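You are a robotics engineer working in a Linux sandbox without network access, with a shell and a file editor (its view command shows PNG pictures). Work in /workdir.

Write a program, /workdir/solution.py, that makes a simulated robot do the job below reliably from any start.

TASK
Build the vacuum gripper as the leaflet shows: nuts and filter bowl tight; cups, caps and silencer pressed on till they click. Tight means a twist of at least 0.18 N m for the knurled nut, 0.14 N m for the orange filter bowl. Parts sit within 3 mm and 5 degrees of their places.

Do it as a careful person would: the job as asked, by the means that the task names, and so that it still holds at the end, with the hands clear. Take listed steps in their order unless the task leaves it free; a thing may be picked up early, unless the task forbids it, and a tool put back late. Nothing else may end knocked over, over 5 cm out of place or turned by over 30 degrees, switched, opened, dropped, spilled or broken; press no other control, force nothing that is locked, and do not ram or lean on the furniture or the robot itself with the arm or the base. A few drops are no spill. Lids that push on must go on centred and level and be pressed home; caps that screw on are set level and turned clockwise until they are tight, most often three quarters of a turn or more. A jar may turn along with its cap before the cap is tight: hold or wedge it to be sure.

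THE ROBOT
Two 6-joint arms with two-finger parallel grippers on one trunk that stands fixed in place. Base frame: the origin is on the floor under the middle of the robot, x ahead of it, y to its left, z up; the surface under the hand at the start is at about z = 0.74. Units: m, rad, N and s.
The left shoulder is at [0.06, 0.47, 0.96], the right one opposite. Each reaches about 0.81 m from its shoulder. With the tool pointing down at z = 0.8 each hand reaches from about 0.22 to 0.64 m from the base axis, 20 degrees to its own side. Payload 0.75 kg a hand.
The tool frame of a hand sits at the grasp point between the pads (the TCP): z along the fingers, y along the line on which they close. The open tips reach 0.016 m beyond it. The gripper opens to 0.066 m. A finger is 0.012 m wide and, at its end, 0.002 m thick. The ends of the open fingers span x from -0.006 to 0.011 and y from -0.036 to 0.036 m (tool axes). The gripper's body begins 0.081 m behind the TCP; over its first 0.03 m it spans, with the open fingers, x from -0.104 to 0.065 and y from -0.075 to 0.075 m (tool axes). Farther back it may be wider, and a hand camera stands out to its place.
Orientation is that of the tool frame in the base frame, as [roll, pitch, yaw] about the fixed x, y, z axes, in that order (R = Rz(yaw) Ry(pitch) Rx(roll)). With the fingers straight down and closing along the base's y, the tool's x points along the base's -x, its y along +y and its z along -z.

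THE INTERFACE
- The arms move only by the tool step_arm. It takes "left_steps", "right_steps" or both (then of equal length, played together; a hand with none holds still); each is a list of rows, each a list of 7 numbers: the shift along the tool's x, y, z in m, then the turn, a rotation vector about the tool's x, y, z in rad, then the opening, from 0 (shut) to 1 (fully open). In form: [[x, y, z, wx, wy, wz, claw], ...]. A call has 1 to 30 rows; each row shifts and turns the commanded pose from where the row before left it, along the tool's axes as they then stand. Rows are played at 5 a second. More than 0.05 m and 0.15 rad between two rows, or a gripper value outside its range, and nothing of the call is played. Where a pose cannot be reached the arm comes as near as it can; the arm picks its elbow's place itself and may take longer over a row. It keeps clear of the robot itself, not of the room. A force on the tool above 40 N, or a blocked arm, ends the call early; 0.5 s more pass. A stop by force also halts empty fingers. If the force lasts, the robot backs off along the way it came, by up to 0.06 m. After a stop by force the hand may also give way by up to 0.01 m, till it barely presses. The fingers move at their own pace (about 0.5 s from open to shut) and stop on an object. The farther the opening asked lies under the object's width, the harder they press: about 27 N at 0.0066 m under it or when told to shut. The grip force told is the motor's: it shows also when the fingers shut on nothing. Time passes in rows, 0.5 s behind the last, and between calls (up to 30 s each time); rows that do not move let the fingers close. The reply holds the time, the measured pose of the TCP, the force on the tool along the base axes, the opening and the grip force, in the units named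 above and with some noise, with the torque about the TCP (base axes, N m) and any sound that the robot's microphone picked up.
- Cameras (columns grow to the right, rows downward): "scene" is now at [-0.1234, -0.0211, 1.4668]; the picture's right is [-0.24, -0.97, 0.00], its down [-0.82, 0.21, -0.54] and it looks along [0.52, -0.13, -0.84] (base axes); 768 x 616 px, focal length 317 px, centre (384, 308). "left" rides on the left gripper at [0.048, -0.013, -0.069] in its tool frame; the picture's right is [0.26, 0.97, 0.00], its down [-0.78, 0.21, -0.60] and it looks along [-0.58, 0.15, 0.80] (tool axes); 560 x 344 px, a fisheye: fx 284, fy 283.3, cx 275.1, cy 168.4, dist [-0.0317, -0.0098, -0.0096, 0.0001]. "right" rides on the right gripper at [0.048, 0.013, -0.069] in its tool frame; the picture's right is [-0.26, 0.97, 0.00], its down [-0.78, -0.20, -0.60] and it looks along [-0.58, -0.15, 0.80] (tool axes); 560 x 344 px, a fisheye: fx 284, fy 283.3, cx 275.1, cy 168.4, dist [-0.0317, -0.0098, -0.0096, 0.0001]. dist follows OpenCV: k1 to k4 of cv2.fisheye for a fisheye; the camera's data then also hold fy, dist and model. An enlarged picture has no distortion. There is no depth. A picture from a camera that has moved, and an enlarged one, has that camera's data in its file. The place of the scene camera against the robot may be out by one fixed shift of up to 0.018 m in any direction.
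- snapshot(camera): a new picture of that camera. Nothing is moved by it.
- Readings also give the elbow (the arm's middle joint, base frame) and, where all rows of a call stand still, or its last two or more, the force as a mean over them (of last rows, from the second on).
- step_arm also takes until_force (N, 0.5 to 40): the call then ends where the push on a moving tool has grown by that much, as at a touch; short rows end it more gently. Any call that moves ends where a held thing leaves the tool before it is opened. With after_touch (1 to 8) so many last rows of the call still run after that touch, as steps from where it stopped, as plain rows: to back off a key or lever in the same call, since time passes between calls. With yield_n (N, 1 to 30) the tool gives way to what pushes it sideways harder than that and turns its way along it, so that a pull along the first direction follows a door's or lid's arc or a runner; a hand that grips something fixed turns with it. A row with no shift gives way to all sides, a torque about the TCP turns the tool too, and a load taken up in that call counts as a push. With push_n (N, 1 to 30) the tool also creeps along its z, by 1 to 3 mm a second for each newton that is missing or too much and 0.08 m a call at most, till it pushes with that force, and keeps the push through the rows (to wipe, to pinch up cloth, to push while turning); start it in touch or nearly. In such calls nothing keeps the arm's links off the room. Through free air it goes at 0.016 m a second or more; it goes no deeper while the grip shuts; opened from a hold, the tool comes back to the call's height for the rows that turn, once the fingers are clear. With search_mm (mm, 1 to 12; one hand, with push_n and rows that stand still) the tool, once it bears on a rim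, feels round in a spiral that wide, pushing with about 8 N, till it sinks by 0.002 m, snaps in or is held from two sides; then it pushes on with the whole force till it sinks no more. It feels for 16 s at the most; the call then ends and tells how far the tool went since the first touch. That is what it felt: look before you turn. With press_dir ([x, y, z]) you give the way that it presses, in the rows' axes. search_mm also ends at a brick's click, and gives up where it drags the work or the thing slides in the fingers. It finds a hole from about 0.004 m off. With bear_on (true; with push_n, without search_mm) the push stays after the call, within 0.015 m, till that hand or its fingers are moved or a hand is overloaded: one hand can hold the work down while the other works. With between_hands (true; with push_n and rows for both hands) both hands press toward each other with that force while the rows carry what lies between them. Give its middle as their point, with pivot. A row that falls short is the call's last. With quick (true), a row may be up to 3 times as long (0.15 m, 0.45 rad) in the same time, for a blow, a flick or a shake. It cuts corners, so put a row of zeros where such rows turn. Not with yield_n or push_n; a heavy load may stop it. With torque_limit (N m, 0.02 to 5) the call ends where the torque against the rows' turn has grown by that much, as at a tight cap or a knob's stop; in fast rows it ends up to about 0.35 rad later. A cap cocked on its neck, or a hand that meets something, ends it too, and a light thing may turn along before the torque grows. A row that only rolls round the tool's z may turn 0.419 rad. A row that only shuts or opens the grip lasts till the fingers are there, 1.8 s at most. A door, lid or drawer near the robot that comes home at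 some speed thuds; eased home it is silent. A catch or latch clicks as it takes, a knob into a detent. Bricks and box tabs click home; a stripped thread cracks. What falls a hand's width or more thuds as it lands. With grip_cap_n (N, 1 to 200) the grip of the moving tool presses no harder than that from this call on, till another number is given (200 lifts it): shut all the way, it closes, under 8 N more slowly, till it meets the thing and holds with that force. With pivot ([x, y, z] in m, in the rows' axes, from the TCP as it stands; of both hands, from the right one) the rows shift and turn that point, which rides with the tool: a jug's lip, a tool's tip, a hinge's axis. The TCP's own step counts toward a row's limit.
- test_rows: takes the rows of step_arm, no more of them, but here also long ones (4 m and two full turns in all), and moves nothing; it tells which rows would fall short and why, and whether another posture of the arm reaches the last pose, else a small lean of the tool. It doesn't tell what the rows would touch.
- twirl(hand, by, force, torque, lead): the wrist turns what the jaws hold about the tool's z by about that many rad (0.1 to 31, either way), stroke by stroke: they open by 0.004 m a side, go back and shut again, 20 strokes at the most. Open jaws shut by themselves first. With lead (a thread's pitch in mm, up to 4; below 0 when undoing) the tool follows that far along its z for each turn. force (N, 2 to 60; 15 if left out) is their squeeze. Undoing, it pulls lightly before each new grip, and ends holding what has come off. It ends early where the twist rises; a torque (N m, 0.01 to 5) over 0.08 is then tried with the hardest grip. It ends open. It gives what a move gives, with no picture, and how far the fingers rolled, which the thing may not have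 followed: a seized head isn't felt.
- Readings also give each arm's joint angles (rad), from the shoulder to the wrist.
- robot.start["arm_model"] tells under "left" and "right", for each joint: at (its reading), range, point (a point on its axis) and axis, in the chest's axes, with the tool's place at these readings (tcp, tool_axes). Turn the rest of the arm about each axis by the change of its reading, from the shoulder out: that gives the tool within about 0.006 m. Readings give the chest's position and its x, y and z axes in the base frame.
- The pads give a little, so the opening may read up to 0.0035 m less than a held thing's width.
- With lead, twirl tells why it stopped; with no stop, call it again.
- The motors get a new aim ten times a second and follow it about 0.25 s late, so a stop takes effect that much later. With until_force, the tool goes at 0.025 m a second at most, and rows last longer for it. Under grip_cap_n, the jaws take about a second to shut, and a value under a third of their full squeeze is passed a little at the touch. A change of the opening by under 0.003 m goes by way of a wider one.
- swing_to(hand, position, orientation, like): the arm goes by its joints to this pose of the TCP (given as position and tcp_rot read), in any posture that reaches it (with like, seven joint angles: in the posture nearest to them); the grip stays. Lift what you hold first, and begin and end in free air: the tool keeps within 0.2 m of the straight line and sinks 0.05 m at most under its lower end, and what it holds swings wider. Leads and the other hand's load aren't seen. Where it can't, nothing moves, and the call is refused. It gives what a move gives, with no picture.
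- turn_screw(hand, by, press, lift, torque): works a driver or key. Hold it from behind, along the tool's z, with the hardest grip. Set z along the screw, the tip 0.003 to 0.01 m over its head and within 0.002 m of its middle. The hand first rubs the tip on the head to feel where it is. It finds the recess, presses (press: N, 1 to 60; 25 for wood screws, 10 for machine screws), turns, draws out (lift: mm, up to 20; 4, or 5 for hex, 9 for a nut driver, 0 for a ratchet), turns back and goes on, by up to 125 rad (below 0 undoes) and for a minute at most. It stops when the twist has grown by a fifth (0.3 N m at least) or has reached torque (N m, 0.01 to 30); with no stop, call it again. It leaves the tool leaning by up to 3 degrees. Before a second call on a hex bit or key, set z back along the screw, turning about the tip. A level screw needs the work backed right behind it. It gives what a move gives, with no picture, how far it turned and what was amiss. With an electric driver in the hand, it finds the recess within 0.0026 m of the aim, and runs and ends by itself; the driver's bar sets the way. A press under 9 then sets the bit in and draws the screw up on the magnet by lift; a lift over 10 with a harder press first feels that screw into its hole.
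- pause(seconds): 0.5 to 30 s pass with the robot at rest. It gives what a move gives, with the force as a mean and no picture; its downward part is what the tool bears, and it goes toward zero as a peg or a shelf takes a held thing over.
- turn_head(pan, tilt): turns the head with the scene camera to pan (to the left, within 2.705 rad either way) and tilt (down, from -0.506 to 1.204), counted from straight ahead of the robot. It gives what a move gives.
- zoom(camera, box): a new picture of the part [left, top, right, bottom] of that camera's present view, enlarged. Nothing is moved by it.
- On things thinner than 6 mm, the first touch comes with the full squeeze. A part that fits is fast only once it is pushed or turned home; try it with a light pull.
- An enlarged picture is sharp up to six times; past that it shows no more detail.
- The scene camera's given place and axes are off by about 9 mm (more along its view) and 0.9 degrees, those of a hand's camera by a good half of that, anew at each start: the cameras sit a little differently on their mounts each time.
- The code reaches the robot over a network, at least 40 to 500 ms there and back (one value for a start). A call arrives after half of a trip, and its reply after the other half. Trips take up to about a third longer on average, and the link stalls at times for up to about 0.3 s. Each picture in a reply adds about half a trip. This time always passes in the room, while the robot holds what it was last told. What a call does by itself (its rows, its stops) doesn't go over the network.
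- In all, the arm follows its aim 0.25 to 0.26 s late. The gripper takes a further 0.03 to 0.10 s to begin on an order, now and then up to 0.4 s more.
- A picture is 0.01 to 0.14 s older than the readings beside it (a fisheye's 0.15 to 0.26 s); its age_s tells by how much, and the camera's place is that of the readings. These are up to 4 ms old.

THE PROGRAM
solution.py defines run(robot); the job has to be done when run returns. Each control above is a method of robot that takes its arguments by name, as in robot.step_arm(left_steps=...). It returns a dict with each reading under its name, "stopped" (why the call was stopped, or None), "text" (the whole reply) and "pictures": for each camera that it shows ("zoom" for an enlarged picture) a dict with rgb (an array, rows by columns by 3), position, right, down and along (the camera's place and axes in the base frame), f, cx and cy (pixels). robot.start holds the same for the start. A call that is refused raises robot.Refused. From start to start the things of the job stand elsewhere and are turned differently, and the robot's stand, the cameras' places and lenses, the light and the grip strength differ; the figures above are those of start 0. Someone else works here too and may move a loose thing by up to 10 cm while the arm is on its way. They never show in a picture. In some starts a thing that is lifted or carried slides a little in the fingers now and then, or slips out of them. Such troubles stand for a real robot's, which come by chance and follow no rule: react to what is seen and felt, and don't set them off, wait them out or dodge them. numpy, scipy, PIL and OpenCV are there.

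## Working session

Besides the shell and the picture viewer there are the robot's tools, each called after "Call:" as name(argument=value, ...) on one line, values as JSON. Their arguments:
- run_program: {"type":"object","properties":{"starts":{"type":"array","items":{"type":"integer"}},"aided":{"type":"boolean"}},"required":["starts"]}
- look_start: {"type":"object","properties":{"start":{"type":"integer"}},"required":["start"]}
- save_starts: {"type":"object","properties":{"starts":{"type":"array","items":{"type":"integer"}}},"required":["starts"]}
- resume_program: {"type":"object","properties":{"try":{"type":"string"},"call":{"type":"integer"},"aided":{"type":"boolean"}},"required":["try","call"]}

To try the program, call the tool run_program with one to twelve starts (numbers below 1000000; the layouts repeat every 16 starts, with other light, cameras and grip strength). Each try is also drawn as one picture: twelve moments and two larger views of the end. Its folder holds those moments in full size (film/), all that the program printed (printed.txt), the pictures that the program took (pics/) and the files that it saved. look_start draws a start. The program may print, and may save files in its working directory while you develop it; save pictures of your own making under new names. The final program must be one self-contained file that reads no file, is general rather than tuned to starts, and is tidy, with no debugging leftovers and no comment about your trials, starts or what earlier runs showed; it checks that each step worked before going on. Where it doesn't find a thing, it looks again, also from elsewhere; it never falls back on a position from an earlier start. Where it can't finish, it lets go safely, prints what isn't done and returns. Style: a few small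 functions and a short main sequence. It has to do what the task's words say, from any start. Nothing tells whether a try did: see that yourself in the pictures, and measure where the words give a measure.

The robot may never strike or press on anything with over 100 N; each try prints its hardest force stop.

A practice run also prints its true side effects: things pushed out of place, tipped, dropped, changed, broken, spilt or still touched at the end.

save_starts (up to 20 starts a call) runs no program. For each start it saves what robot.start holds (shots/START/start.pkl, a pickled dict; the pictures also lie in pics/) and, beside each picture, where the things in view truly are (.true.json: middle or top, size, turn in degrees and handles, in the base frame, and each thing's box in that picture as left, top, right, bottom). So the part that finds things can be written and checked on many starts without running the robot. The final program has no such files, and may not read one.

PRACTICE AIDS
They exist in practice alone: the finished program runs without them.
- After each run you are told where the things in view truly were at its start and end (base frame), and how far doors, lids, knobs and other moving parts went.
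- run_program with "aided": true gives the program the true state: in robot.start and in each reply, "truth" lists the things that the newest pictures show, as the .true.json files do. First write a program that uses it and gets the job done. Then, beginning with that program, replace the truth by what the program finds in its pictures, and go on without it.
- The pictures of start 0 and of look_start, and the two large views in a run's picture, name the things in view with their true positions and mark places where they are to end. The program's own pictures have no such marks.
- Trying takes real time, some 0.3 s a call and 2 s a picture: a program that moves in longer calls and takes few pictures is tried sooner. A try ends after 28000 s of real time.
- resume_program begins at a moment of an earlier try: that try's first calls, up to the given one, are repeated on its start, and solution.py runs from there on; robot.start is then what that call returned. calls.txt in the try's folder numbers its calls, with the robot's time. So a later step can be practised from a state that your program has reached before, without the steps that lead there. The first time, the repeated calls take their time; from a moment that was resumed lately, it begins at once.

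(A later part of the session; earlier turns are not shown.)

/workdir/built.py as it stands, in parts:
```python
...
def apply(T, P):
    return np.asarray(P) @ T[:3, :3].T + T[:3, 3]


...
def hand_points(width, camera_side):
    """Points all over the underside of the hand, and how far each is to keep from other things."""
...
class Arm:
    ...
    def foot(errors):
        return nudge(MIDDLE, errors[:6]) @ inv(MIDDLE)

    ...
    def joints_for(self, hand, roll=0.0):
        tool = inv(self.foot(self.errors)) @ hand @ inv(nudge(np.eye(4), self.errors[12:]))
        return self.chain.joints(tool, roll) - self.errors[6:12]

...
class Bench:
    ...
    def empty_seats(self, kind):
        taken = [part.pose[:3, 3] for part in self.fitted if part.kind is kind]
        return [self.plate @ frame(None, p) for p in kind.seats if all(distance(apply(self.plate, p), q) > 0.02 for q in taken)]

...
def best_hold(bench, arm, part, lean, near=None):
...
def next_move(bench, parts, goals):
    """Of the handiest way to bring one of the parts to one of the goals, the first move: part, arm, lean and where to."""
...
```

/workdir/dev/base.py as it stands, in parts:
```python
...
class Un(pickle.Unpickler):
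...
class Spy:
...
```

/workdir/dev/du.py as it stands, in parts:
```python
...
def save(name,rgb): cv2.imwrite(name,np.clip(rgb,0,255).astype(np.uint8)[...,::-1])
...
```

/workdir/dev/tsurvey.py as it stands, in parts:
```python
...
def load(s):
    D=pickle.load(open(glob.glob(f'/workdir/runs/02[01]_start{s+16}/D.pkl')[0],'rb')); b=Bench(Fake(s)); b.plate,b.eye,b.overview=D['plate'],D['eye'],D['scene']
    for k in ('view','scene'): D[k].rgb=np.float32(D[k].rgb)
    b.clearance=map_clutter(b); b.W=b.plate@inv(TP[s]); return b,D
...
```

```bash
cd /workdir; grep -v "plate view\|fitted" runs/024_start7/log.txt | cut -c1-260 | sed -n 8,110p
```

```text
63 117 cap right 0.5 final [  9.02 124.45] [360.   72.5] 3.0
  part view 0.74 [-0.98  0.    1.05] [-0.  0.  1.] [-0.  0.  1.] | true foot [  8.96 124.16 -26.  ] err [ 0.07 -0.69  0.9 ] tilt 0 yaw -158.0
  straddle (1.0 2.2 2.6) (-0.7 0.8 0.2) (0.6 1.6 -9.0 11.8 5) (-0.0 0.1 -4.1 4.8 5) (-0.9 1.1 -2.0 0.7 6) (-2.1 -0.2 -0.1 -1.2 5)
  width 0.0151 held [1.76 0.24 9.63]
  load view [0.79 0.64 0.53] [ 0.37 -0.09  0.14] [-0.   -0.01 -0.  ]
  moved 0.06
  set down (0.5 -0.6 0.7) (-1.4 1.0 -10.5 10.3 4) (-0.7 0.2 -7.7 6.3 2) (-0.7 -0.0 -3.9 2.3 9) (-0.7 0.1 -3.9 -1.6 12)
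89 177 nut left 0.5 final [-42.2  121.21] [-160.  -167.5] 27.8
  part view 0.91 [-8.91  1.02  8.53] [-0.  0.  1.] [0.01 0.   1.  ] | true foot [-42.04 114.14 -18.  ] err [-1.12 -1.85  0.67] tilt 0 yaw -114.0
  straddle (0.8 -0.2 2.9) (1.1 -0.5 -7.7 9.1 4) (1.1 -0.8 0.5 2.1 4)
  width 0.0254 held [ 1.48 -0.56 11.18]
  load view [0.95 0.82 0.72] [-0.6  -0.12  0.23] [-0.    0.02  0.  ]
  moved 0.01
  set down (1.6 -0.1 0.1) (-0.1 -0.3 -10.9 10.9 3) (0.2 -1.5 -7.0 6.9 3) (0.0 -1.0 -3.8 2.9 7) (-0.4 -0.5 -3.6 -0.9 16)
114 230 filter cartridge left -0.2 final [ -81.91 -158.01] [-28.   0.] 0.5
  part view 0.89 [-1.07 -0.71  0.17] [-0.  0.  1.] [0. 0. 1.] | true foot [ -81.96 -157.87  -18.  ] err [ 0.76 -1.2   0.11] tilt 0 yaw -60.0
  straddle (-0.7 1.8 0.2) (-1.2 -0.3 -10.6 11.8 4) (-0.7 -0.7 -3.7 4.8 4) (0.2 -0.9 1.3 1.1 4)
  width 0.0127 held [ 0.23 -0.22  9.89]
  load view [0.92 0.79 0.67] [0.56 0.03 0.12] [-0.    0.01 -0.  ]
  moved 0.19
  over seat [-27.6  -1.9  18. ] | true foot [-28.01  -1.86  17.  ] err [ 0.42 -0.05  1.01] tilt 0 yaw -27.0
  enter (-0.3 0.2 -11.7 13.0 4) (0.5 -0.5 -7.3 10.0 3) (-0.4 0.1 -7.3 7.0 4) (-0.7 1.0 -6.9 4.0 8) (0.4 0.1 -0.4 1.0 4)
  home [-0.69  1.25 -0.45]  (-0.0 -0.2 -4.0 0.2 8) (-0.7 1.3 -3.4 -3.8 16)
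  seat view 0.85 [ 0.43 -0.03  0.07] | true foot [-28.01   0.14   0.  ] err [0.08 0.31 0.27] tilt 0 yaw -27.0
143 267 filter bowl left -0.2 final [-310.12   93.15] [-28.   0.] 0.2
  part view 0.82 [-0.65  0.61  0.28] [-0. -0.  1.] [-0. -0.  1.] | true foot [-310.03   93.06  -18.5 ] err [-0.69 -0.56  0.38] tilt 0 yaw -101.0
  straddle (-0.4 0.3 3.0) (-0.2 0.3 -9.3 9.0 4) (1.5 -0.4 -0.6 2.0 4)
  width 0.0324 held [-1.81 -0.41 11.49]
  load view [0.71 0.56 0.46] [ 0.01  0.04 -0.21] [-0.01  0.01 -0.  ]
  moved 0.16
  over seat [-28.1  -0.6  39.9] | true foot [-28.01  -0.86  39.5 ] err [-0.1   0.29  0.37] tilt 0 yaw -12.0
  enter (0.5 -0.0 -32.9 33.9 4) (-0.4 -0.2 -29.6 30.9 4) (-0.9 -0.3 -26.7 27.9 3) (-0.6 0.2 -25.8 24.9 4) (-0.6 -0.1 -19.9 21.9 4) (-0.4 0.3 -19.7 18.9 -1) (2.1 -1.9 -10.5 15.9 3) (0.9 -0.6 -10.3 12.9 1) (-1.7 1.6 -7.3 9.9 2) (0.6 -0.5 -3.7 6.9 -4) (-0.8 1.7 -
  NOT IN [-0.89  2.13 -7.61]
  moved 0.29
  over seat [-29.6  -1.6  32.3] | true foot [-30.01  -0.86  32.5 ] err [ 0.48 -0.68 -0.19] tilt 1 yaw -12.0
  enter (2.2 -2.3 -22.1 26.3 1) (0.1 -1.3 -20.1 23.3 2) (-1.3 0.4 -20.4 20.3 1) (0.3 -0.2 -14.1 17.3 2) (-0.1 1.0 -14.7 14.3 -2) (0.8 -1.0 -6.2 11.3 1) (-0.4 -0.7 -5.1 8.3 -4) (-1.5 0.5 -5.2 5.3 4) (-1.8 0.7 -5.0 2.3 6) (-1.9 0.9 -4.9 -0.7 12)
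  NOT IN [-1.91  0.95 -7.72]
  moved 0.34
  over seat [-28.7   0.1  31.6] | true foot [-29.01   0.14  31.5 ] err [0.42 0.05 0.06] tilt 1 yaw -12.0
  enter (2.3 -1.0 -22.3 25.6 3) (-0.3 -0.1 -22.3 22.6 -2) (-0.3 -0.6 -18.1 19.6 2) (-0.3 -0.9 -15.1 16.6 3) (0.8 -1.0 -8.8 13.6 1) (0.3 -0.2 -8.1 10.6 1) (0.3 0.2 -5.3 7.6 3) (-0.3 0.7 -4.9 4.6 4) (-1.5 1.9 -5.0 1.6 6) (-1.8 2.2 -4.8 -1.4 13)
  NOT IN [-1.78  2.2  -7.59]
  moved 0.32
  over seat [-27.    2.8  32.8] | true foot [-27.01   3.14  32.5 ] err [-0.01 -0.25  0.26] tilt 1 yaw -12.0
  enter (-0.0 0.5 -23.6 26.8 -4) (0.5 -0.1 -20.3 23.8 -3) (0.5 0.3 -19.9 20.8 -4) (0.1 -0.6 -14.6 17.8 2) (-0.6 0.5 -11.6 14.8 0) (-0.2 0.2 -9.8 11.8 -4) (1.0 -0.7 -4.7 8.8 3) (0.5 0.0 -4.7 5.8 4) (0.1 0.7 -4.7 2.8 4) (-0.6 1.3 -4.8 -0.2 9)
  NOT IN [-0.57  1.26 -7.62]
  moved 0.35
  over seat [-28.5  -1.2  31.7] | true foot [-28.01  -0.86  31.5 ] err [-0.37 -0.37  0.16] tilt 1 yaw -12.0
  enter (-0.4 -0.7 -24.6 25.7 4) (0.3 0.3 -22.4 22.7 4) (-0.2 -0.2 -18.2 19.7 3) (-0.4 1.0 -18.1 16.7 0) (0.3 0.4 -12.8 13.7 4) (0.9 -0.7 -9.7 10.7 2) (0.4 -0.0 -5.2 7.7 1) (-1.5 0.1 -5.9 4.7 -3) (-1.8 0.4 -5.6 1.7 11) (-2.1 1.3 -5.3 -1.3 11)
  NOT IN [-2.1   1.34 -8.06]
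  moved 0.2
  over seat [-30.3  -0.1  31.9] | true foot [-30.01   0.14  31.5 ] err [-0.32 -0.27  0.42] tilt 0 yaw -14.0
  enter (2.0 -0.6 -23.0 25.9 0) (1.5 -0.0 -20.4 22.9 0) (-1.6 1.1 -20.7 19.9 -1) (-0.5 0.7 -14.9 16.9 3) (-0.1 0.3 -14.4 13.9 -0) (1.2 -2.0 -7.7 10.9 3) (0.5 -1.1 -5.6 7.9 3) (-0.2 -0.5 -5.5 4.9 2) (-1.6 2.0 -5.3 1.9 8) (-2.2 3.0 -5.1 -1.1 12)
  NOT IN [-2.21  2.99 -7.93]
  moved 0.27
  over seat [-24.7   2.7  31.8] | true foot [-25.01   3.14  31.5 ] err [ 0.11 -0.62  0.32] tilt 0 yaw -14.0
  enter (-1.2 0.1 -24.2 25.8 1) (-0.2 -0.2 -23.7 22.8 -4) (2.7 -0.1 -16.5 19.8 3) (-0.0 1.4 -15.8 16.8 2) (-0.2 1.3 -15.2 13.8 3) (0.7 -1.5 -8.1 10.8 1) (0.2 -0.9 -5.7 7.8 2) (-0.6 0.2 -5.1 4.8 2) (-1.1 0.5 -4.9 1.8 9) (-1.8 1.6 -5.1 -1.2 12)
  NOT IN [-1.78  1.56 -7.91]
  moved 0.28
  over seat [-28.4   3.   32. ] | true foot [-28.01   3.14  31.5 ] err [-0.2  -0.09  0.47] tilt 1 yaw -14.0
  enter (1.2 -1.3 -21.6 26.0 -3) (0.4 -2.3 -20.1 23.0 -5) (1.3 1.8 -18.4 20.0 3) (-1.3 0.2 -16.0 17.0 4) (-0.3 -1.1 -11.6 14.0 3) (-0.6 -1.0 -10.6 11.0 2) (-0.5 0.2 -6.0 8.0 3) (-0.7 0.1 -5.4 5.0 6) (-1.3 0.9 -5.0 2.0 8) (-1.7 1.8 -4.8 -1.0 13)
  NOT IN [-1.7   1.82 -7.59]
TROUBLE 262 the filter bowl does not go onto its fitting 
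  moved 0.42
  load view [0.5  0.34 0.39] [-0.18 -0.13 -0.24] [-0.01  0.02 -0.  ]
  set down (-0.4 1.1 0.0) (-0.2 -0.2 -11.0 11.0 4) (0.0 -0.6 -7.3 7.0 3) (-0.3 0.0 -4.3 3.0 8) (-0.0 0.2 -3.9 -1.0 15)
  plate slid 0.85 [ 0.2  -0.23 -0.01 -0.03  0.18  0.02]
stock 1 16 [('nut', (0.47, 0.83), -0.81), ('nut', (0.3, 0.78), -1.0)]
285 444 nut left -2.2 relay [-162.75 -163.28] [-354.78   69.54] 31.3
   # 286 step_arm {}  | left hand out of reach, approached as far as the arm can: row 28 (row 28: the arm would meet the robot's body; short by 0.027 m and 0.0 rad)
TROUBLE 286 a pose was out of reach 
  plate slid 0.85 [ 0.21 -0.23 -0.01 -0.03  0.19  0.02]
stock 1 16 [('nut', (0.47, 0.82), -0.81), ('nut', (0.3, 0.77), -1.0)]
298 484 nut left -2.2 relay [-162.75 -163.29] [-354.78   69.54] 31.3
   # 299 step_arm {}  | left hand out of reach, approached as far as the arm can: row 28 (row 28: the arm would meet the robot's body; short by 0.03 m and 0.0 rad)
TROUBLE 299 a pose was out of reach 
  plate slid 0.85 [ 0.2  -0.23 -0.01 -0.03  0.18  0.03]
stock 1 16 [('nut', (0.47, 0.82), -0.81), ('nut', (0.3, 0.77), -1.0)]
311 524 nut left -2.2 relay [-162.75 -163.28] [-354.78   69.54] 31.3
   # 312 step_arm {}  | left hand out of reach, approached as far as the arm can: row 28 (row 28: the arm would meet the robot's body; short by 0.031 m and 0.0 rad)
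TROUBLE 312 a pose was out of reach 
  plate slid 0.85 [ 0.21 -0.23 -0.01 -0.03  0.18  0.01]
stock 1 16 [('nut', (0.47, 0.83), -0.81), ('nut', (0.3, 0.77), -1.0)]
324 564 nut left -2.2 relay [-162.75 -163.29] [-354.78   69.54] 31.3
   # 325 step_arm {}  | left hand out of reach, approached as far as the arm can: row 28 (row 28: the arm would meet the robot's body; short by 0.024 m and 0.0 rad)
TROUBLE 325 a pose was out of reach 
  plate slid 0.85 [ 0.2  -0.23 -0.01 -0.04  0.18  0.  ]
stock 1 16 [('nut', (0.47, 0.82), -0.81), ('nut', (0.3, 0.78), -1.0)]
337 604 nut left -2.2 relay [-162.75 -163.3 ] [-354.78   69.54] 31.3
   # 338 step_arm {}  | left hand out of reach, approached as far as the arm can: row 28 (row 28: the arm would meet the robot's body; short by 0.026 m and 0.0 rad)
TROUBLE 338 a pose was out of reach 
  plate slid 0.85 [ 0.2  -0.23 -0.01 -0.04  0.18  0.03]
stock 1 16 [('nut', (0.47, 0.83), -0.81), ('nut', (0.3, 0.78), -1.0)]
350 643 nut left -2.2 relay [-162.74 -163.3 ] [-354.78   69.54] 31.3
   # 351 step_arm {}  | left hand out of reach, approached as far as the arm can: row 28 (row 28: the arm would meet the robot's body; short by 0.026 m and 0.0 rad)
TROUBLE 351 a pose was out of reach 
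  plate slid 0.85 [ 0.21 -0.23 -0.01 -0.04  0.18  0.01]
stock 1 16 [('nut', (0.47, 0.82), -0.81), ('nut', (0.3, 0.77), -1.0)]
363 682 nut left -2.2 relay [-162.74 -163.28] [-354.78   69.54] 31.3
   # 364 step_arm {}  | left hand out of reach, approached as far as the arm can: row 28 (row 28: the arm would meet the robot's body; short by 0.024 m and 0.0 rad)
TROUBLE 364 a pose was out of reach 
```

View /workdir/runs/024_start7/film.png

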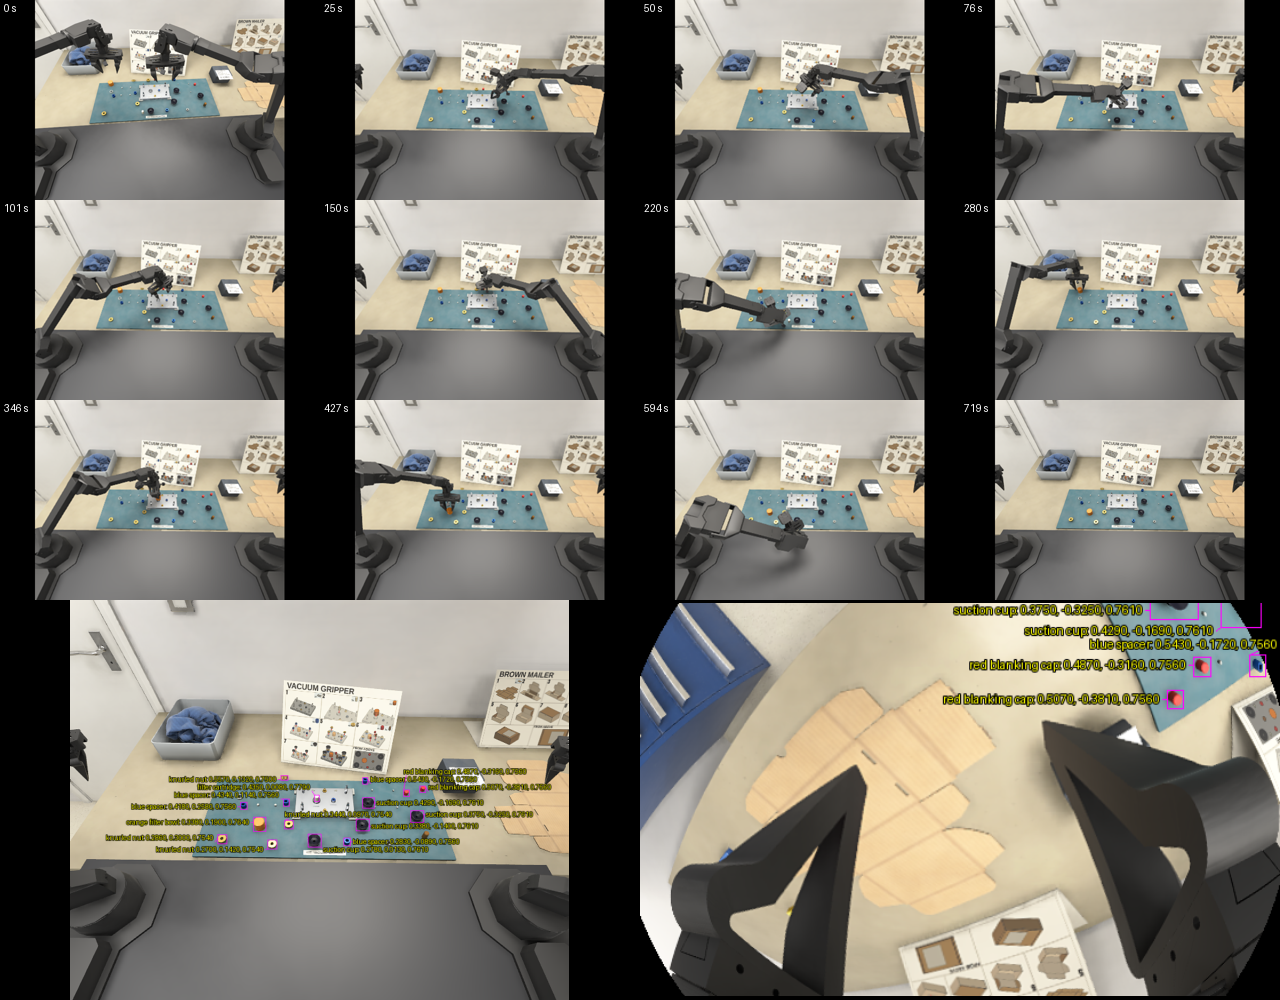

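```bash
cd /workdir; grep -A12 "filter bowl left -0.2 final" runs/024_start7/log.txt | grep -E "enter|plate view" | cut -c1-700; for r in runs/023_start* runs/024_start{2,6,8}; do echo $r; grep -A12 "filter bowl .* final" $r/log.txt | grep -E "final|over seat|enter|home|NOT" | sed -E 's/enter.*(\([^)]*\) \([^)]*\) \([^)]*\) \([^)]*\) \([^)]*\))$/enter ... \1/' | cut -c1-220; done; grep -n "plate view" runs/024_start7/log.txt | sed -n 1,30p | cut -c1-100
```

```text
  plate view 0.86 [-0.11 -0.19  0.27] [ 0.13 -0.12 -0.01]
  enter (0.5 -0.0 -32.9 33.9 4) (-0.4 -0.2 -29.6 30.9 4) (-0.9 -0.3 -26.7 27.9 3) (-0.6 0.2 -25.8 24.9 4) (-0.6 -0.1 -19.9 21.9 4) (-0.4 0.3 -19.7 18.9 -1) (2.1 -1.9 -10.5 15.9 3) (0.9 -0.6 -10.3 12.9 1) (-1.7 1.6 -7.3 9.9 2) (0.6 -0.5 -3.7 6.9 -4) (-0.8 1.7 -5.0 3.9 4) (-1.0 2.1 -4.8 0.9 11) (-0.9 2.1 -4.8 -2.1 12)
  plate view 0.87 [-0.25  0.08  0.12] [ 0.16 -0.15 -0.02]
runs/023_start0
209 403 filter bowl right -0.4 final [-199.33  -87.41] [-28.  -0.] 0.5
  over seat [-27.2  -1.2  40.5] | true foot [-26.89  -0.79  40.5 ] err [-0.3  -0.4  -0.03] tilt 0 yaw 174.0
  enter ... (0.2 0.2 -2.0 1.5 6) (-0.1 -0.0 -1.8 -0.5 7) (-0.9 0.2 -1.7 -2.3 13) (-0.8 0.3 -1.6 -4.0 12) (-0.9 0.2 -1.6 -5.6 13)
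  home [-1.06  0.16 -4.48]  (-0.9 0.1 -2.9 0.0 9) (-1.1 0.2 -3.0 -2.9 10)
runs/023_start1
244 506 filter bowl left -0.5 final [-340.1  -111.83] [-28.  -0.] 0.7
  over seat [-25.7  -2.5  35.9] | true foot [-25.95  -1.92  35.5 ] err [ 0.26 -0.58  0.36] tilt 0 yaw -139.0
  enter ... (2.0 0.5 -6.8 8.8 3) (0.6 1.3 -5.7 5.8 3) (-0.8 1.1 -5.4 2.8 3) (-1.3 1.5 -5.4 -0.2 7) (-1.9 2.0 -5.3 -3.2 10)
  NOT IN [-1.88  2.03 -8.14]
  over seat [-25.7   2.5  34.8] | true foot [-25.96   3.08  34.5 ] err [ 0.12 -0.65  0.34] tilt 1 yaw -139.0
runs/023_start10
108 168 filter bowl left -0.6 final [-428.14  -11.71] [-28.   0.] 2.6
  over seat [-28.6  -3.1  35.1] | true foot [-27.99  -2.84  35.5 ] err [-0.5  -0.03 -0.39] tilt 1 yaw -121.0
  enter ... (-0.2 0.3 -0.9 -2.1 10) (-0.2 0.3 -0.9 -3.1 11) (-0.3 0.4 -0.9 -4.1 11) (-0.3 0.4 -0.9 -5.1 14) (-0.3 0.3 -0.9 -6.1 13)
  home [-0.49  0.46 -3.67]  (-0.5 0.5 -2.1 0.0 11) (-0.4 0.4 -2.2 -2.1 9) (-0.5 0.5 -2.2 -4.2 10)
runs/023_start3
104 200 filter bowl left 0.4 final [-299.02 -136.15] [-28.  -0.] 0.5
  over seat [-30.   -0.4  37.2] | true foot [-30.01   0.02  37.5 ] err [ 0.03 -0.37 -0.26] tilt 0 yaw -43.0
  enter ... (-0.1 1.4 -12.2 10.3 -1) (1.3 1.0 -6.8 7.3 4) (0.9 0.9 -5.0 4.3 4) (-0.1 1.6 -5.0 1.3 8) (-0.6 2.1 -4.6 -1.7 10)
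  NOT IN [-0.63  2.05 -7.4 ]
runs/024_start2
128 258 filter bowl right -0.3 final [-176.   -174.89] [-28.   0.] 0.4
  over seat [-29.    3.5  44.9] | true foot [-28.96   3.18  44.5 ] err [0.13 0.18 0.37] tilt 1 yaw 29.0
  enter ... (-0.0 1.3 -9.8 11.8 2) (0.1 1.1 -8.0 8.8 2) (-0.5 -1.1 -6.8 5.8 3) (0.4 -0.8 -5.0 2.8 6) (0.2 -0.9 -5.0 -0.2 7)
  NOT IN [ 0.23 -0.88 -7.79]
  over seat [-28.1  -1.5  34.3] | true foot [-27.96  -0.82  34.5 ] err [-0.16 -0.6  -0.24] tilt 1 yaw 29.0
runs/024_start6
92 172 filter bowl right -0.3 final [-161.05 -160.83] [-28.   0.] 0.3
  over seat [-28.1   0.9  39.6] | true foot [-27.95   1.08  39.5 ] err [-0.18 -0.1   0.11] tilt 0 yaw -61.0
  enter ... (0.3 -0.3 -8.0 6.6 2) (0.5 -0.2 -5.9 3.6 3) (-0.0 0.2 -3.1 0.6 4) (-0.1 0.1 -1.6 -2.4 6) (-0.2 0.2 -1.6 -4.0 8)
  home [-0.33  0.2  -4.34]  (-0.1 0.2 -2.9 0.0 4) (-0.3 0.2 -2.8 -2.9 10)
runs/024_start8
105 210 filter bowl right 0.2 final [  -4.97 -113.83] [-28.   0.] 0.2
  over seat [-28.2  -1.2  38.6] | true foot [-28.   -1.   38.5] err [-0.3  -0.16  0.14] tilt 0 yaw -124.0
  enter ... (0.1 -0.0 -1.6 1.1 4) (-0.1 -0.2 -1.4 -0.5 9) (-0.0 -0.2 -1.6 -1.9 8) (-0.3 -0.3 -1.3 -3.4 14) (-0.3 -0.3 -1.3 -4.8 13)
  home [-0.43 -0.45 -4.  ]  (-0.3 -0.3 -2.7 0.0 6) (-0.4 -0.4 -2.5 -2.7 14)
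4:  plate view 0.78 [ 3.57 -1.3  -0.8 ] [-1.28  1.19  0.37]
5:  plate view 0.75 [-0.06 -0.11 -0.04] [-0.04 -0.21 -0.02]
6:  plate view 0.78 [0.88 0.45 0.41] [-0.05  0.31 -0.06]
7:  plate view 0.8 [-0.16  0.04  0.23] [0.09 0.15 0.14]
8:  plate view 0.83 [ 0.29 -0.53  0.16] [-0.01 -0.03 -0.02]
9:  plate view 0.8 [ 0.07  0.13 -0.15] [0.09 0.05 0.  ]
11:  plate view 0.78 [-3.76 -1.9  -3.92] [ 1.58 -2.52 -3.29]
12:  plate view 0.8 [ 0.36  0.56 -0.66] [ 0.06 -0.1   0.02]
13:  plate view 0.77 [-0.32 -0.77  0.4 ] [0.13 0.19 0.07]
14:  plate view 0.77 [ 0.1  -0.78  0.45] [0.5  0.19 0.01]
15:  plate view 0.79 [-1.27  0.27 -0.24] [-0.03 -0.28 -0.16]
16:  plate view 0.82 [-0.32 -0.34 -0.08] [ 0.08 -0.13  0.06]
39:  plate view 0.82 [ 0.57 -0.18  0.19] [ 0.39 -0.31  0.04]
44:  plate view 0.79 [-0.22 -0.32  0.23] [ 0.07 -0.06  0.02]
51:  plate view 0.86 [-0.11 -0.19  0.27] [ 0.13 -0.12 -0.01]
56:  plate view 0.87 [-0.25  0.08  0.12] [ 0.16 -0.15 -0.02]
61:  plate view 0.88 [ 0.05 -0.16 -0.11] [-0.01  0.06 -0.08]
66:  plate view 0.92 [-0.05  0.1  -0.17] [0.09 0.   0.05]
71:  plate view 0.86 [ 0.03 -0.11  0.08] [ 0.01 -0.06 -0.06]
76:  plate view 0.86 [-0.34 -0.02  0.2 ] [-0.02 -0.11  0.01]
81:  plate view 0.89 [-0.13 -0.02 -0.24] [ 0.03 -0.    0.03]
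86:  plate view 0.91 [ 0.13 -0.09 -0.07] [-0.01  0.05 -0.05]
```

```bash
cd /workdir; grep -n -E "TROUBLE|NOT IN|out of reach" runs/024_start{2,6,8}/log.txt | cut -c1-200; awk '/ cup /{f=1} f' runs/024_start8/log.txt | grep -v "fitted\|plate view\|moved" | cut -c1-260 | tail -48
```

```text
runs/024_start2/log.txt:49:  NOT IN [ 0.23 -0.88 -7.79]
runs/024_start2/log.txt:276:  NOT IN [ -2.12   1.41 -23.95]
runs/024_start2/log.txt:352:  NOT IN [-1.31 -2.13 -9.07]
runs/024_start6/log.txt:351:  NOT IN [-0.49 -0.36 -7.67]
runs/024_start8/log.txt:29:  NOT IN [-1.24 -0.44 -6.27]
runs/024_start8/log.txt:340:TROUBLE 1170 the fingers met something on their way down 
runs/024_start8/log.txt:359:   # 1191 step_arm {}  | left hand out of reach, approached as far as the arm can: row 4 (row 4: the arm would meet the robot's body; short by 0.008 m and 0.0 rad)
runs/024_start8/log.txt:360:TROUBLE 1191 a pose was out of reach 
runs/024_start8/log.txt:379:   # 1209 step_arm {}  | left hand out of reach, approached as far as the arm can: row 2 (row 2: the arm would meet the robot's body; short by 0.004 m and 0.0 rad)
runs/024_start8/log.txt:380:TROUBLE 1209 a pose was out of reach 
runs/024_start8/log.txt:400:TROUBLE 1227 the fingers met something on their way down 
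runs/024_start8/log.txt:420:TROUBLE 1245 the fingers met something on their way down 
runs/024_start8/log.txt:440:TROUBLE 1263 the fingers met something on their way down 
runs/024_start8/log.txt:459:   # 1285 step_arm {}  | left hand out of reach, approached as far as the arm can: row 3 (row 3: the arm would meet the robot's body; short by 0.005 m and 0.0 rad)
runs/024_start8/log.txt:460:TROUBLE 1285 a pose was out of reach 
runs/024_start8/log.txt:479:   # 1306 step_arm {}  | left hand out of reach, approached as far as the arm can: row 4 (row 4: the arm would meet the robot's body; short by 0.006 m and 0.017 rad)
runs/024_start8/log.txt:480:TROUBLE 1306 a pose was out of reach 
   # 1158 step_arm {}  | heard: snap
  home [-0.14  0.33  0.25] heard: snap (0.2 -0.4 -12.6 11.5 5) (0.2 -0.4 -10.5 9.5 6) (-0.1 0.3 -9.7 7.5 6)
1161 2124 cup left -0.5 final [  48.08 -181.77] [-75.  38.] 0.5
  part view 0.75 [ 1.01  0.33 -0.51] [0. 0. 1.] [ 0. -0.  1.] | true foot [  48. -181.  -18.] err [-0.26  0.24 -0.92] tilt 0 yaw 55.0
  straddle (0.4 -0.7 -0.4) (0.6 1.8 -19.0 12.4 12)
TROUBLE 1170 the fingers met something on their way down 
  plate slid 0.82 [ 0.73  0.8  -0.   -0.24 -0.13  0.71]
stock 14 3 []
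1181 2164 cup left -0.5 final [  48.41 -181.3 ] [-75.  38.] 0.5
  part view 0.78 [-0.04 -0.18 -0.45] [0. 0. 1.] [ 0. -0.  1.] | true foot [  48. -181.  -18.] err [ 0.59 -0.34 -0.89] tilt 0 yaw 55.0
   # 1191 step_arm {}  | left hand out of reach, approached as far as the arm can: row 4 (row 4: the arm would meet the robot's body; short by 0.008 m and 0.0 rad)
TROUBLE 1191 a pose was out of reach 
  plate slid 0.82 [ 0.07  0.   -0.   -0.21 -0.13  0.12]
stock 14 3 []
1202 2212 cup left -0.5 final [  48.39 -181.23] [-75.  38.] 0.5
  part view 0.74 [-0.24 -0.05 -0.39] [0. 0. 1.] [ 0. -0.  1.] | true foot [  48. -181.  -18.] err [ 0.44 -0.47 -0.89] tilt 0 yaw 55.0
   # 1209 step_arm {}  | left hand out of reach, approached as far as the arm can: row 2 (row 2: the arm would meet the robot's body; short by 0.004 m and 0.0 rad)
TROUBLE 1209 a pose was out of reach 
  plate slid 0.82 [ 0.07  0.   -0.   -0.22 -0.15  0.06]
stock 14 3 []
1220 2256 cup left -0.5 final [  48.37 -181.25] [-75.  38.] 0.5
  part view 0.77 [-0.15  0.   -0.49] [0. 0. 1.] [ 0. -0.  1.] | true foot [  48. -181.  -18.] err [ 0.37 -0.4  -0.98] tilt 0 yaw 55.0
  straddle (-2.4 0.8 0.2) (-3.3 -1.1 -0.6) (-2.2 -0.1 0.6) (-1.8 0.1 -0.3) (-1.5 -0.1 0.4) (-0.7 0.1 -0.4) (-0.9 1.7 -19.2 12.4 11)
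TROUBLE 1227 the fingers met something on their way down 
  plate slid 0.82 [ 0.06  0.   -0.   -0.2  -0.14  0.12]
stock 14 3 []
1238 2304 cup left -0.5 final [  48.38 -181.21] [-75.  38.] 0.5
  part view 0.75 [-0.19 -0.03 -0.16] [0. 0. 1.] [ 0. -0.  1.] | true foot [  48. -181.  -18.] err [ 0.41 -0.4  -0.68] tilt 0 yaw 55.0
  straddle (1.1 -1.1 0.2) (1.8 2.6 -19.1 11.8 12)
TROUBLE 1245 the fingers met something on their way down 
  plate slid 0.82 [ 0.07  0.   -0.   -0.22 -0.16  0.05]
stock 14 3 []
1256 2350 cup left -0.5 final [  48.38 -181.24] [-75.  38.] 0.5
  part view 0.76 [-0.22 -0.05 -0.54] [0. 0. 1.] [ 0. -0.  1.] | true foot [  48. -181.  -18.] err [ 0.43 -0.46 -1.02] tilt 0 yaw 55.0
  straddle (0.1 -1.2 -0.8) (-0.9 3.2 -19.5 12.8 12)
TROUBLE 1263 the fingers met something on their way down 
  plate slid 0.82 [ 0.06 -0.   -0.   -0.23 -0.13  0.13]
stock 14 3 []
1274 2397 cup left -0.5 final [  48.37 -181.24] [-75.  38.] 0.5
  part view 0.78 [-0.19 -0.08 -0.38] [0. 0. 1.] [ 0. -0.  1.] | true foot [  48. -181.  -18.] err [ 0.45 -0.42 -0.87] tilt 0 yaw 55.0
   # 1285 step_arm {}  | left hand out of reach, approached as far as the arm can: row 3 (row 3: the arm would meet the robot's body; short by 0.005 m and 0.0 rad)
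TROUBLE 1285 a pose was out of reach 
  plate slid 0.82 [ 0.07 -0.   -0.   -0.23 -0.13  0.11]
stock 14 3 []
1296 2447 cup left -0.5 final [  48.38 -181.25] [-75.  38.] 0.5
  part view 0.79 [-0.17 -0.04 -0.37] [0. 0. 1.] [ 0. -0.  1.] | true foot [  48. -181.  -18.] err [ 0.42 -0.42 -0.86] tilt 0 yaw 55.0
   # 1306 step_arm {}  | left hand out of reach, approached as far as the arm can: row 4 (row 4: the arm would meet the robot's body; short by 0.006 m and 0.017 rad)
TROUBLE 1306 a pose was out of reach 
```

```bash
cd /workdir; grep -h -i "search\|spiral" runs/01[6-9]*/log.txt | cut -c1-420 | head -12; cat > /tmp/t2.py <<'EOF'
import sys,os
sys.path.insert(0,'/workdir/dev'); os.makedirs('/tmp/t_start0',exist_ok=True); os.chdir('/tmp/t_start0')
import base,du,look
from job import *
class R: start=None; Refused=Exception
base.SPY.append(base.Spy(R))
b=base.Un(open('/workdir/runs/024_start8/cp/1161_cup.pkl','rb')).load()
part,arm,lean,pose=next_move(b,[p for p in b.loose],b.empty_seats(CUP)[:1])
h=best_hold(b,arm,part,lean); h=inv(arm.foot(arm.errors))@h
print(arm.side,lean,h,arm.joints_for(best_hold(b,arm,part,lean)),arm.errors[:6],b.plate)
P=apply(h,hand_points(0.054,np.sign(arm.mount[1,3]))[0])
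for z in np.arange(0.78,1.0,0.02):
    m=(P[:,2]>z)&(P[:,2]<z+.02)
    if m.any(): print(round(z,2),P[m][P[m][:,0].argmin()].round(3).tolist())
v=b.overview; du.save('/tmp/a.png',v.rgb); print(b.eye,v.T)
EOF
python3 /tmp/t2.py; ls runs/024_start8/film
```

```text
   # 76 step_arm {'push_n': 10, 'search_mm': 4}  | the left tool went since the first touch: [-0.0003, -0.0001, -0.0004]
   # 98 step_arm {'push_n': 10, 'search_mm': 4}  | the right tool went since the first touch: [-0.0014, -0.0008, -0.0001]
   # 126 step_arm {'push_n': 10, 'search_mm': 4}  | the right tool went since the first touch: [0.0016, 0.0009, 0.0001]
   # 149 step_arm {'push_n': 10, 'search_mm': 4} stopped in row 1 (right hand): it sank and bears again, or is held from two sides; the commanded pose is now the measured one | the right tool went since the first touch: [-0.0006, -0.0005, -0.0273]
   # 196 step_arm {'push_n': 10, 'search_mm': 4} stopped in row 1 (right hand): it sank and bears again, or is held from two sides; the commanded pose is now the measured one | the right tool went since the first touch: [0.0, -0.0003, -0.0058]
left -0.5 [[ 0.77 -0.48  0.42  0.31]
 [-0.42 -0.88 -0.23 -0.11]
 [ 0.48  0.   -0.88  0.78]
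 [ 0.    0.    0.    1.  ]] [-1.26 -0.4   0.83  0.41  0.83  2.18] [-0.01 -0.02 -0.    0.    0.   -0.02] [[-0.01  1.    0.    0.49]
 [-1.   -0.01  0.   -0.08]
 [ 0.    0.    1.    0.77]
 [ 0.    0.    0.    1.  ]]
0.78 [0.258, -0.135, 0.798]
0.8 [0.177, -0.057, 0.818]
0.82 [0.168, -0.056, 0.834]
0.84 [0.155, -0.049, 0.859]
0.86 [0.154, -0.049, 0.862]
0.88 [0.189, -0.058, 0.881]
0.9 [0.196, -0.081, 0.914]
0.92 [0.184, -0.074, 0.939]
0.94 [0.181, -0.072, 0.946]
0.96 [0.198, -0.082, 0.961]
0.98 [0.232, -0.098, 0.981]
[[-0.   -0.78  0.62 -0.11]
 [-1.   -0.   -0.    0.  ]
 [ 0.01 -0.62 -0.78  1.47]
 [ 0.    0.    0.    1.  ]] [[-0.   -0.78  0.62 -0.11]
 [-1.    0.   -0.   -0.  ]
 [ 0.   -0.62 -0.78  1.48]
 [ 0.    0.    0.    1.  ]]
00_0s.png
01_48s.png
02_151s.png
03_236s.png
04_367s.png
05_564s.png
06_872s.png
07_1085s.png
08_1336s.png
09_1644s.png
10_2244s.png
11_2499s.png
```

View /tmp/a.png

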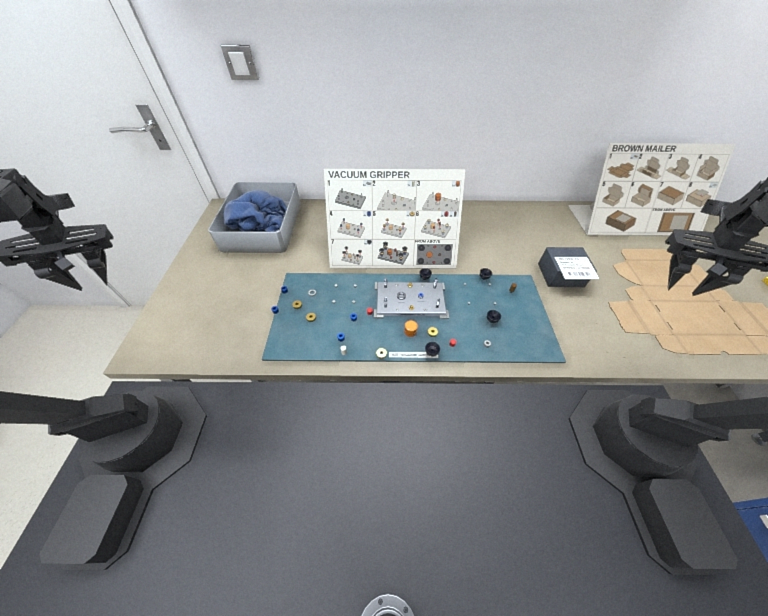

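```bash
cd /workdir; f=$(grep -l "it sank" runs/01[6-9]*/log.txt | head -1); echo $f; grep -B5 -A6 "it sank" $f | cut -c1-300; grep -n -B3 -A12 search_mm dev/exp_job1.py | head -50; python3 - <<'EOF'
import cv2
im=cv2.imread('/workdir/runs/024_start7/ov/0285_stock.jpg'); print(im.shape); cv2.imwrite('/tmp/a.png',im[im.shape[0]//2:,300:1300])
EOF
```

```text
runs/016_start12/log.txt
  load view 0.82 [ 1.82 -0.23 -8.33] [-0.12 -0.15 -0.03] sd [ 0.14  0.2   0.57 13.96  9.02  9.84]
  line-up miss [  2.86   3.2  -18.24] [-0.11 -0.14 -0.24] 0
  plate view 0.54 [ 0.86  0.37 -0.75] [-0.06 -0.01 -0.07] sd [0.12 0.12 0.38]
  load view 0.82 [ 0.09  0.02 -0.14] [-0.03  0.05 -0.01] sd [ 0.13  0.2   0.55 13.58  8.92  9.81]
  line-up miss [ 0.47 -0.65 -0.11] [-0.13  0.15  0.15] 4
   # 149 step_arm {'push_n': 10, 'search_mm': 4} stopped in row 1 (right hand): it sank and bears again, or is held from two sides; the commanded pose is now the measured one | the right tool went since the first touch: [-0.0006, -0.0005, -0.0273]
  pressed: miss [ 0.32 -0.42 -5.  ] force [ 6.6  5.4 -1.3] ([74.8, -37.8, 4.0], -4.0, 2, {})
  after ([74.8, -37.8, 2.0], -4.0, 0, {})
154 314 nut left 0.0 relay [ -70.  -167.5]
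  part view 0.72 [-4.44 -0.76 -2.23] [-0.17 -0.07 -0.  ]
  pick miss [ 4.12 -1.05  1.68] [-0.54 -0.94  0.01] 8
  width 0.0255 32.7 held [0.81 0.   9.75]
--
  load view 0.77 [-0.16 -0.05  0.23] [-0.06 -0.12  0.  ] sd [ 0.12  0.14  0.53 17.34 10.1  10.03]
  line-up miss [-1.63 -1.3  -0.44] [-0.05  0.16 -0.15] 4
  plate view 0.83 [-1.24  0.76 -2.14] [ 0.3  -0.2   0.16] sd [0.18 0.22 0.41]
  load view 0.78 [ 0.04  0.01 -0.06] [-0.04 -0.02  0.  ] sd [ 0.13  0.14  0.53 16.9  10.01  9.99]
  line-up miss [-0.92 -0.32  3.13] [-0.38  0.04 -0.04] 4
   # 196 step_arm {'push_n': 10, 'search_mm': 4} stopped in row 1 (right hand): it sank and bears again, or is held from two sides; the commanded pose is now the measured one | the right tool went since the first touch: [0.0, -0.0003, -0.0058]
  pressed: miss [-1.74 -1.01 -9.69] force [17.5 12.2  2.4] ([75.5, 39.2, 27.0], 156.0, 0, {})
   # 198 twirl {'by': 3.2, 'force': 15, 'lead': 1.5}  | fingers rolled: 0.995 strokes: 4
  twirl ([75.5, 39.2, 27.0], 101.0, 0, {}) hand z 801.3862979537265 torque [0.19, -0.15, -0.06]
   # 200 twirl {'by': 3.2, 'force': 15, 'lead': 1.5} the force on the tool changed by as much as was asked; the commanded pose is now the measured one | stopped: the force on the tool changed by as much as was asked; the commanded pose is now the measured one fingers rolled: 0.0 strokes: 0
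  twirl ([75.5, 39.2, 27.0], 100.0, 0, {}) hand z 804.3788731651566 torque [0.02, -0.27, 0.03]
   # 202 twirl {'by': 3.2, 'force': 15, 'lead': 1.5}  | fingers rolled: 0.681 strokes: 3
26-        if pose is seat: break
27-        set_down(b,a,pose)
28-    hand=line_up(b,a,seat); f0=a.force
29:    a.press(22 if kind.finish=='click' else 10,search_mm=4)
30-    p.pose=a.hand@a.held; a.snapshot(); log('  pressed: miss',a.miss(hand)[:3]*1000,'force',a.force-f0,true_of(b,p))
31-    if kind.finish=='screw': screw(b,a,p)
32-    let_go(a); p.pose=seat; b.fitted.append(p)
33-    a.move(a.raised(a.hand,0.03),a.raised(a.hand)); a.swing(a.hand); a.snapshot(); log('  after',true_of(b,p))
34-def run(robot):
35-    robot=Spy(robot); b=setup(robot); true_parts(b,int(os.getcwd().split('start')[-1]))
36-    for a in b.arms: calibrate(b,a)
37-    for kind in KINDS:
38-        seats=sorted((b.plate@frame(None,p) for p in kind.seats),key=lambda T:-min(np.linalg.norm(T[:3,3]-a.shoulder) for a in b.arms))
39-        for seat in seats[-2:]: fit(b,kind,seat)
40-    use(b,None)
(943, 2747, 3)
```

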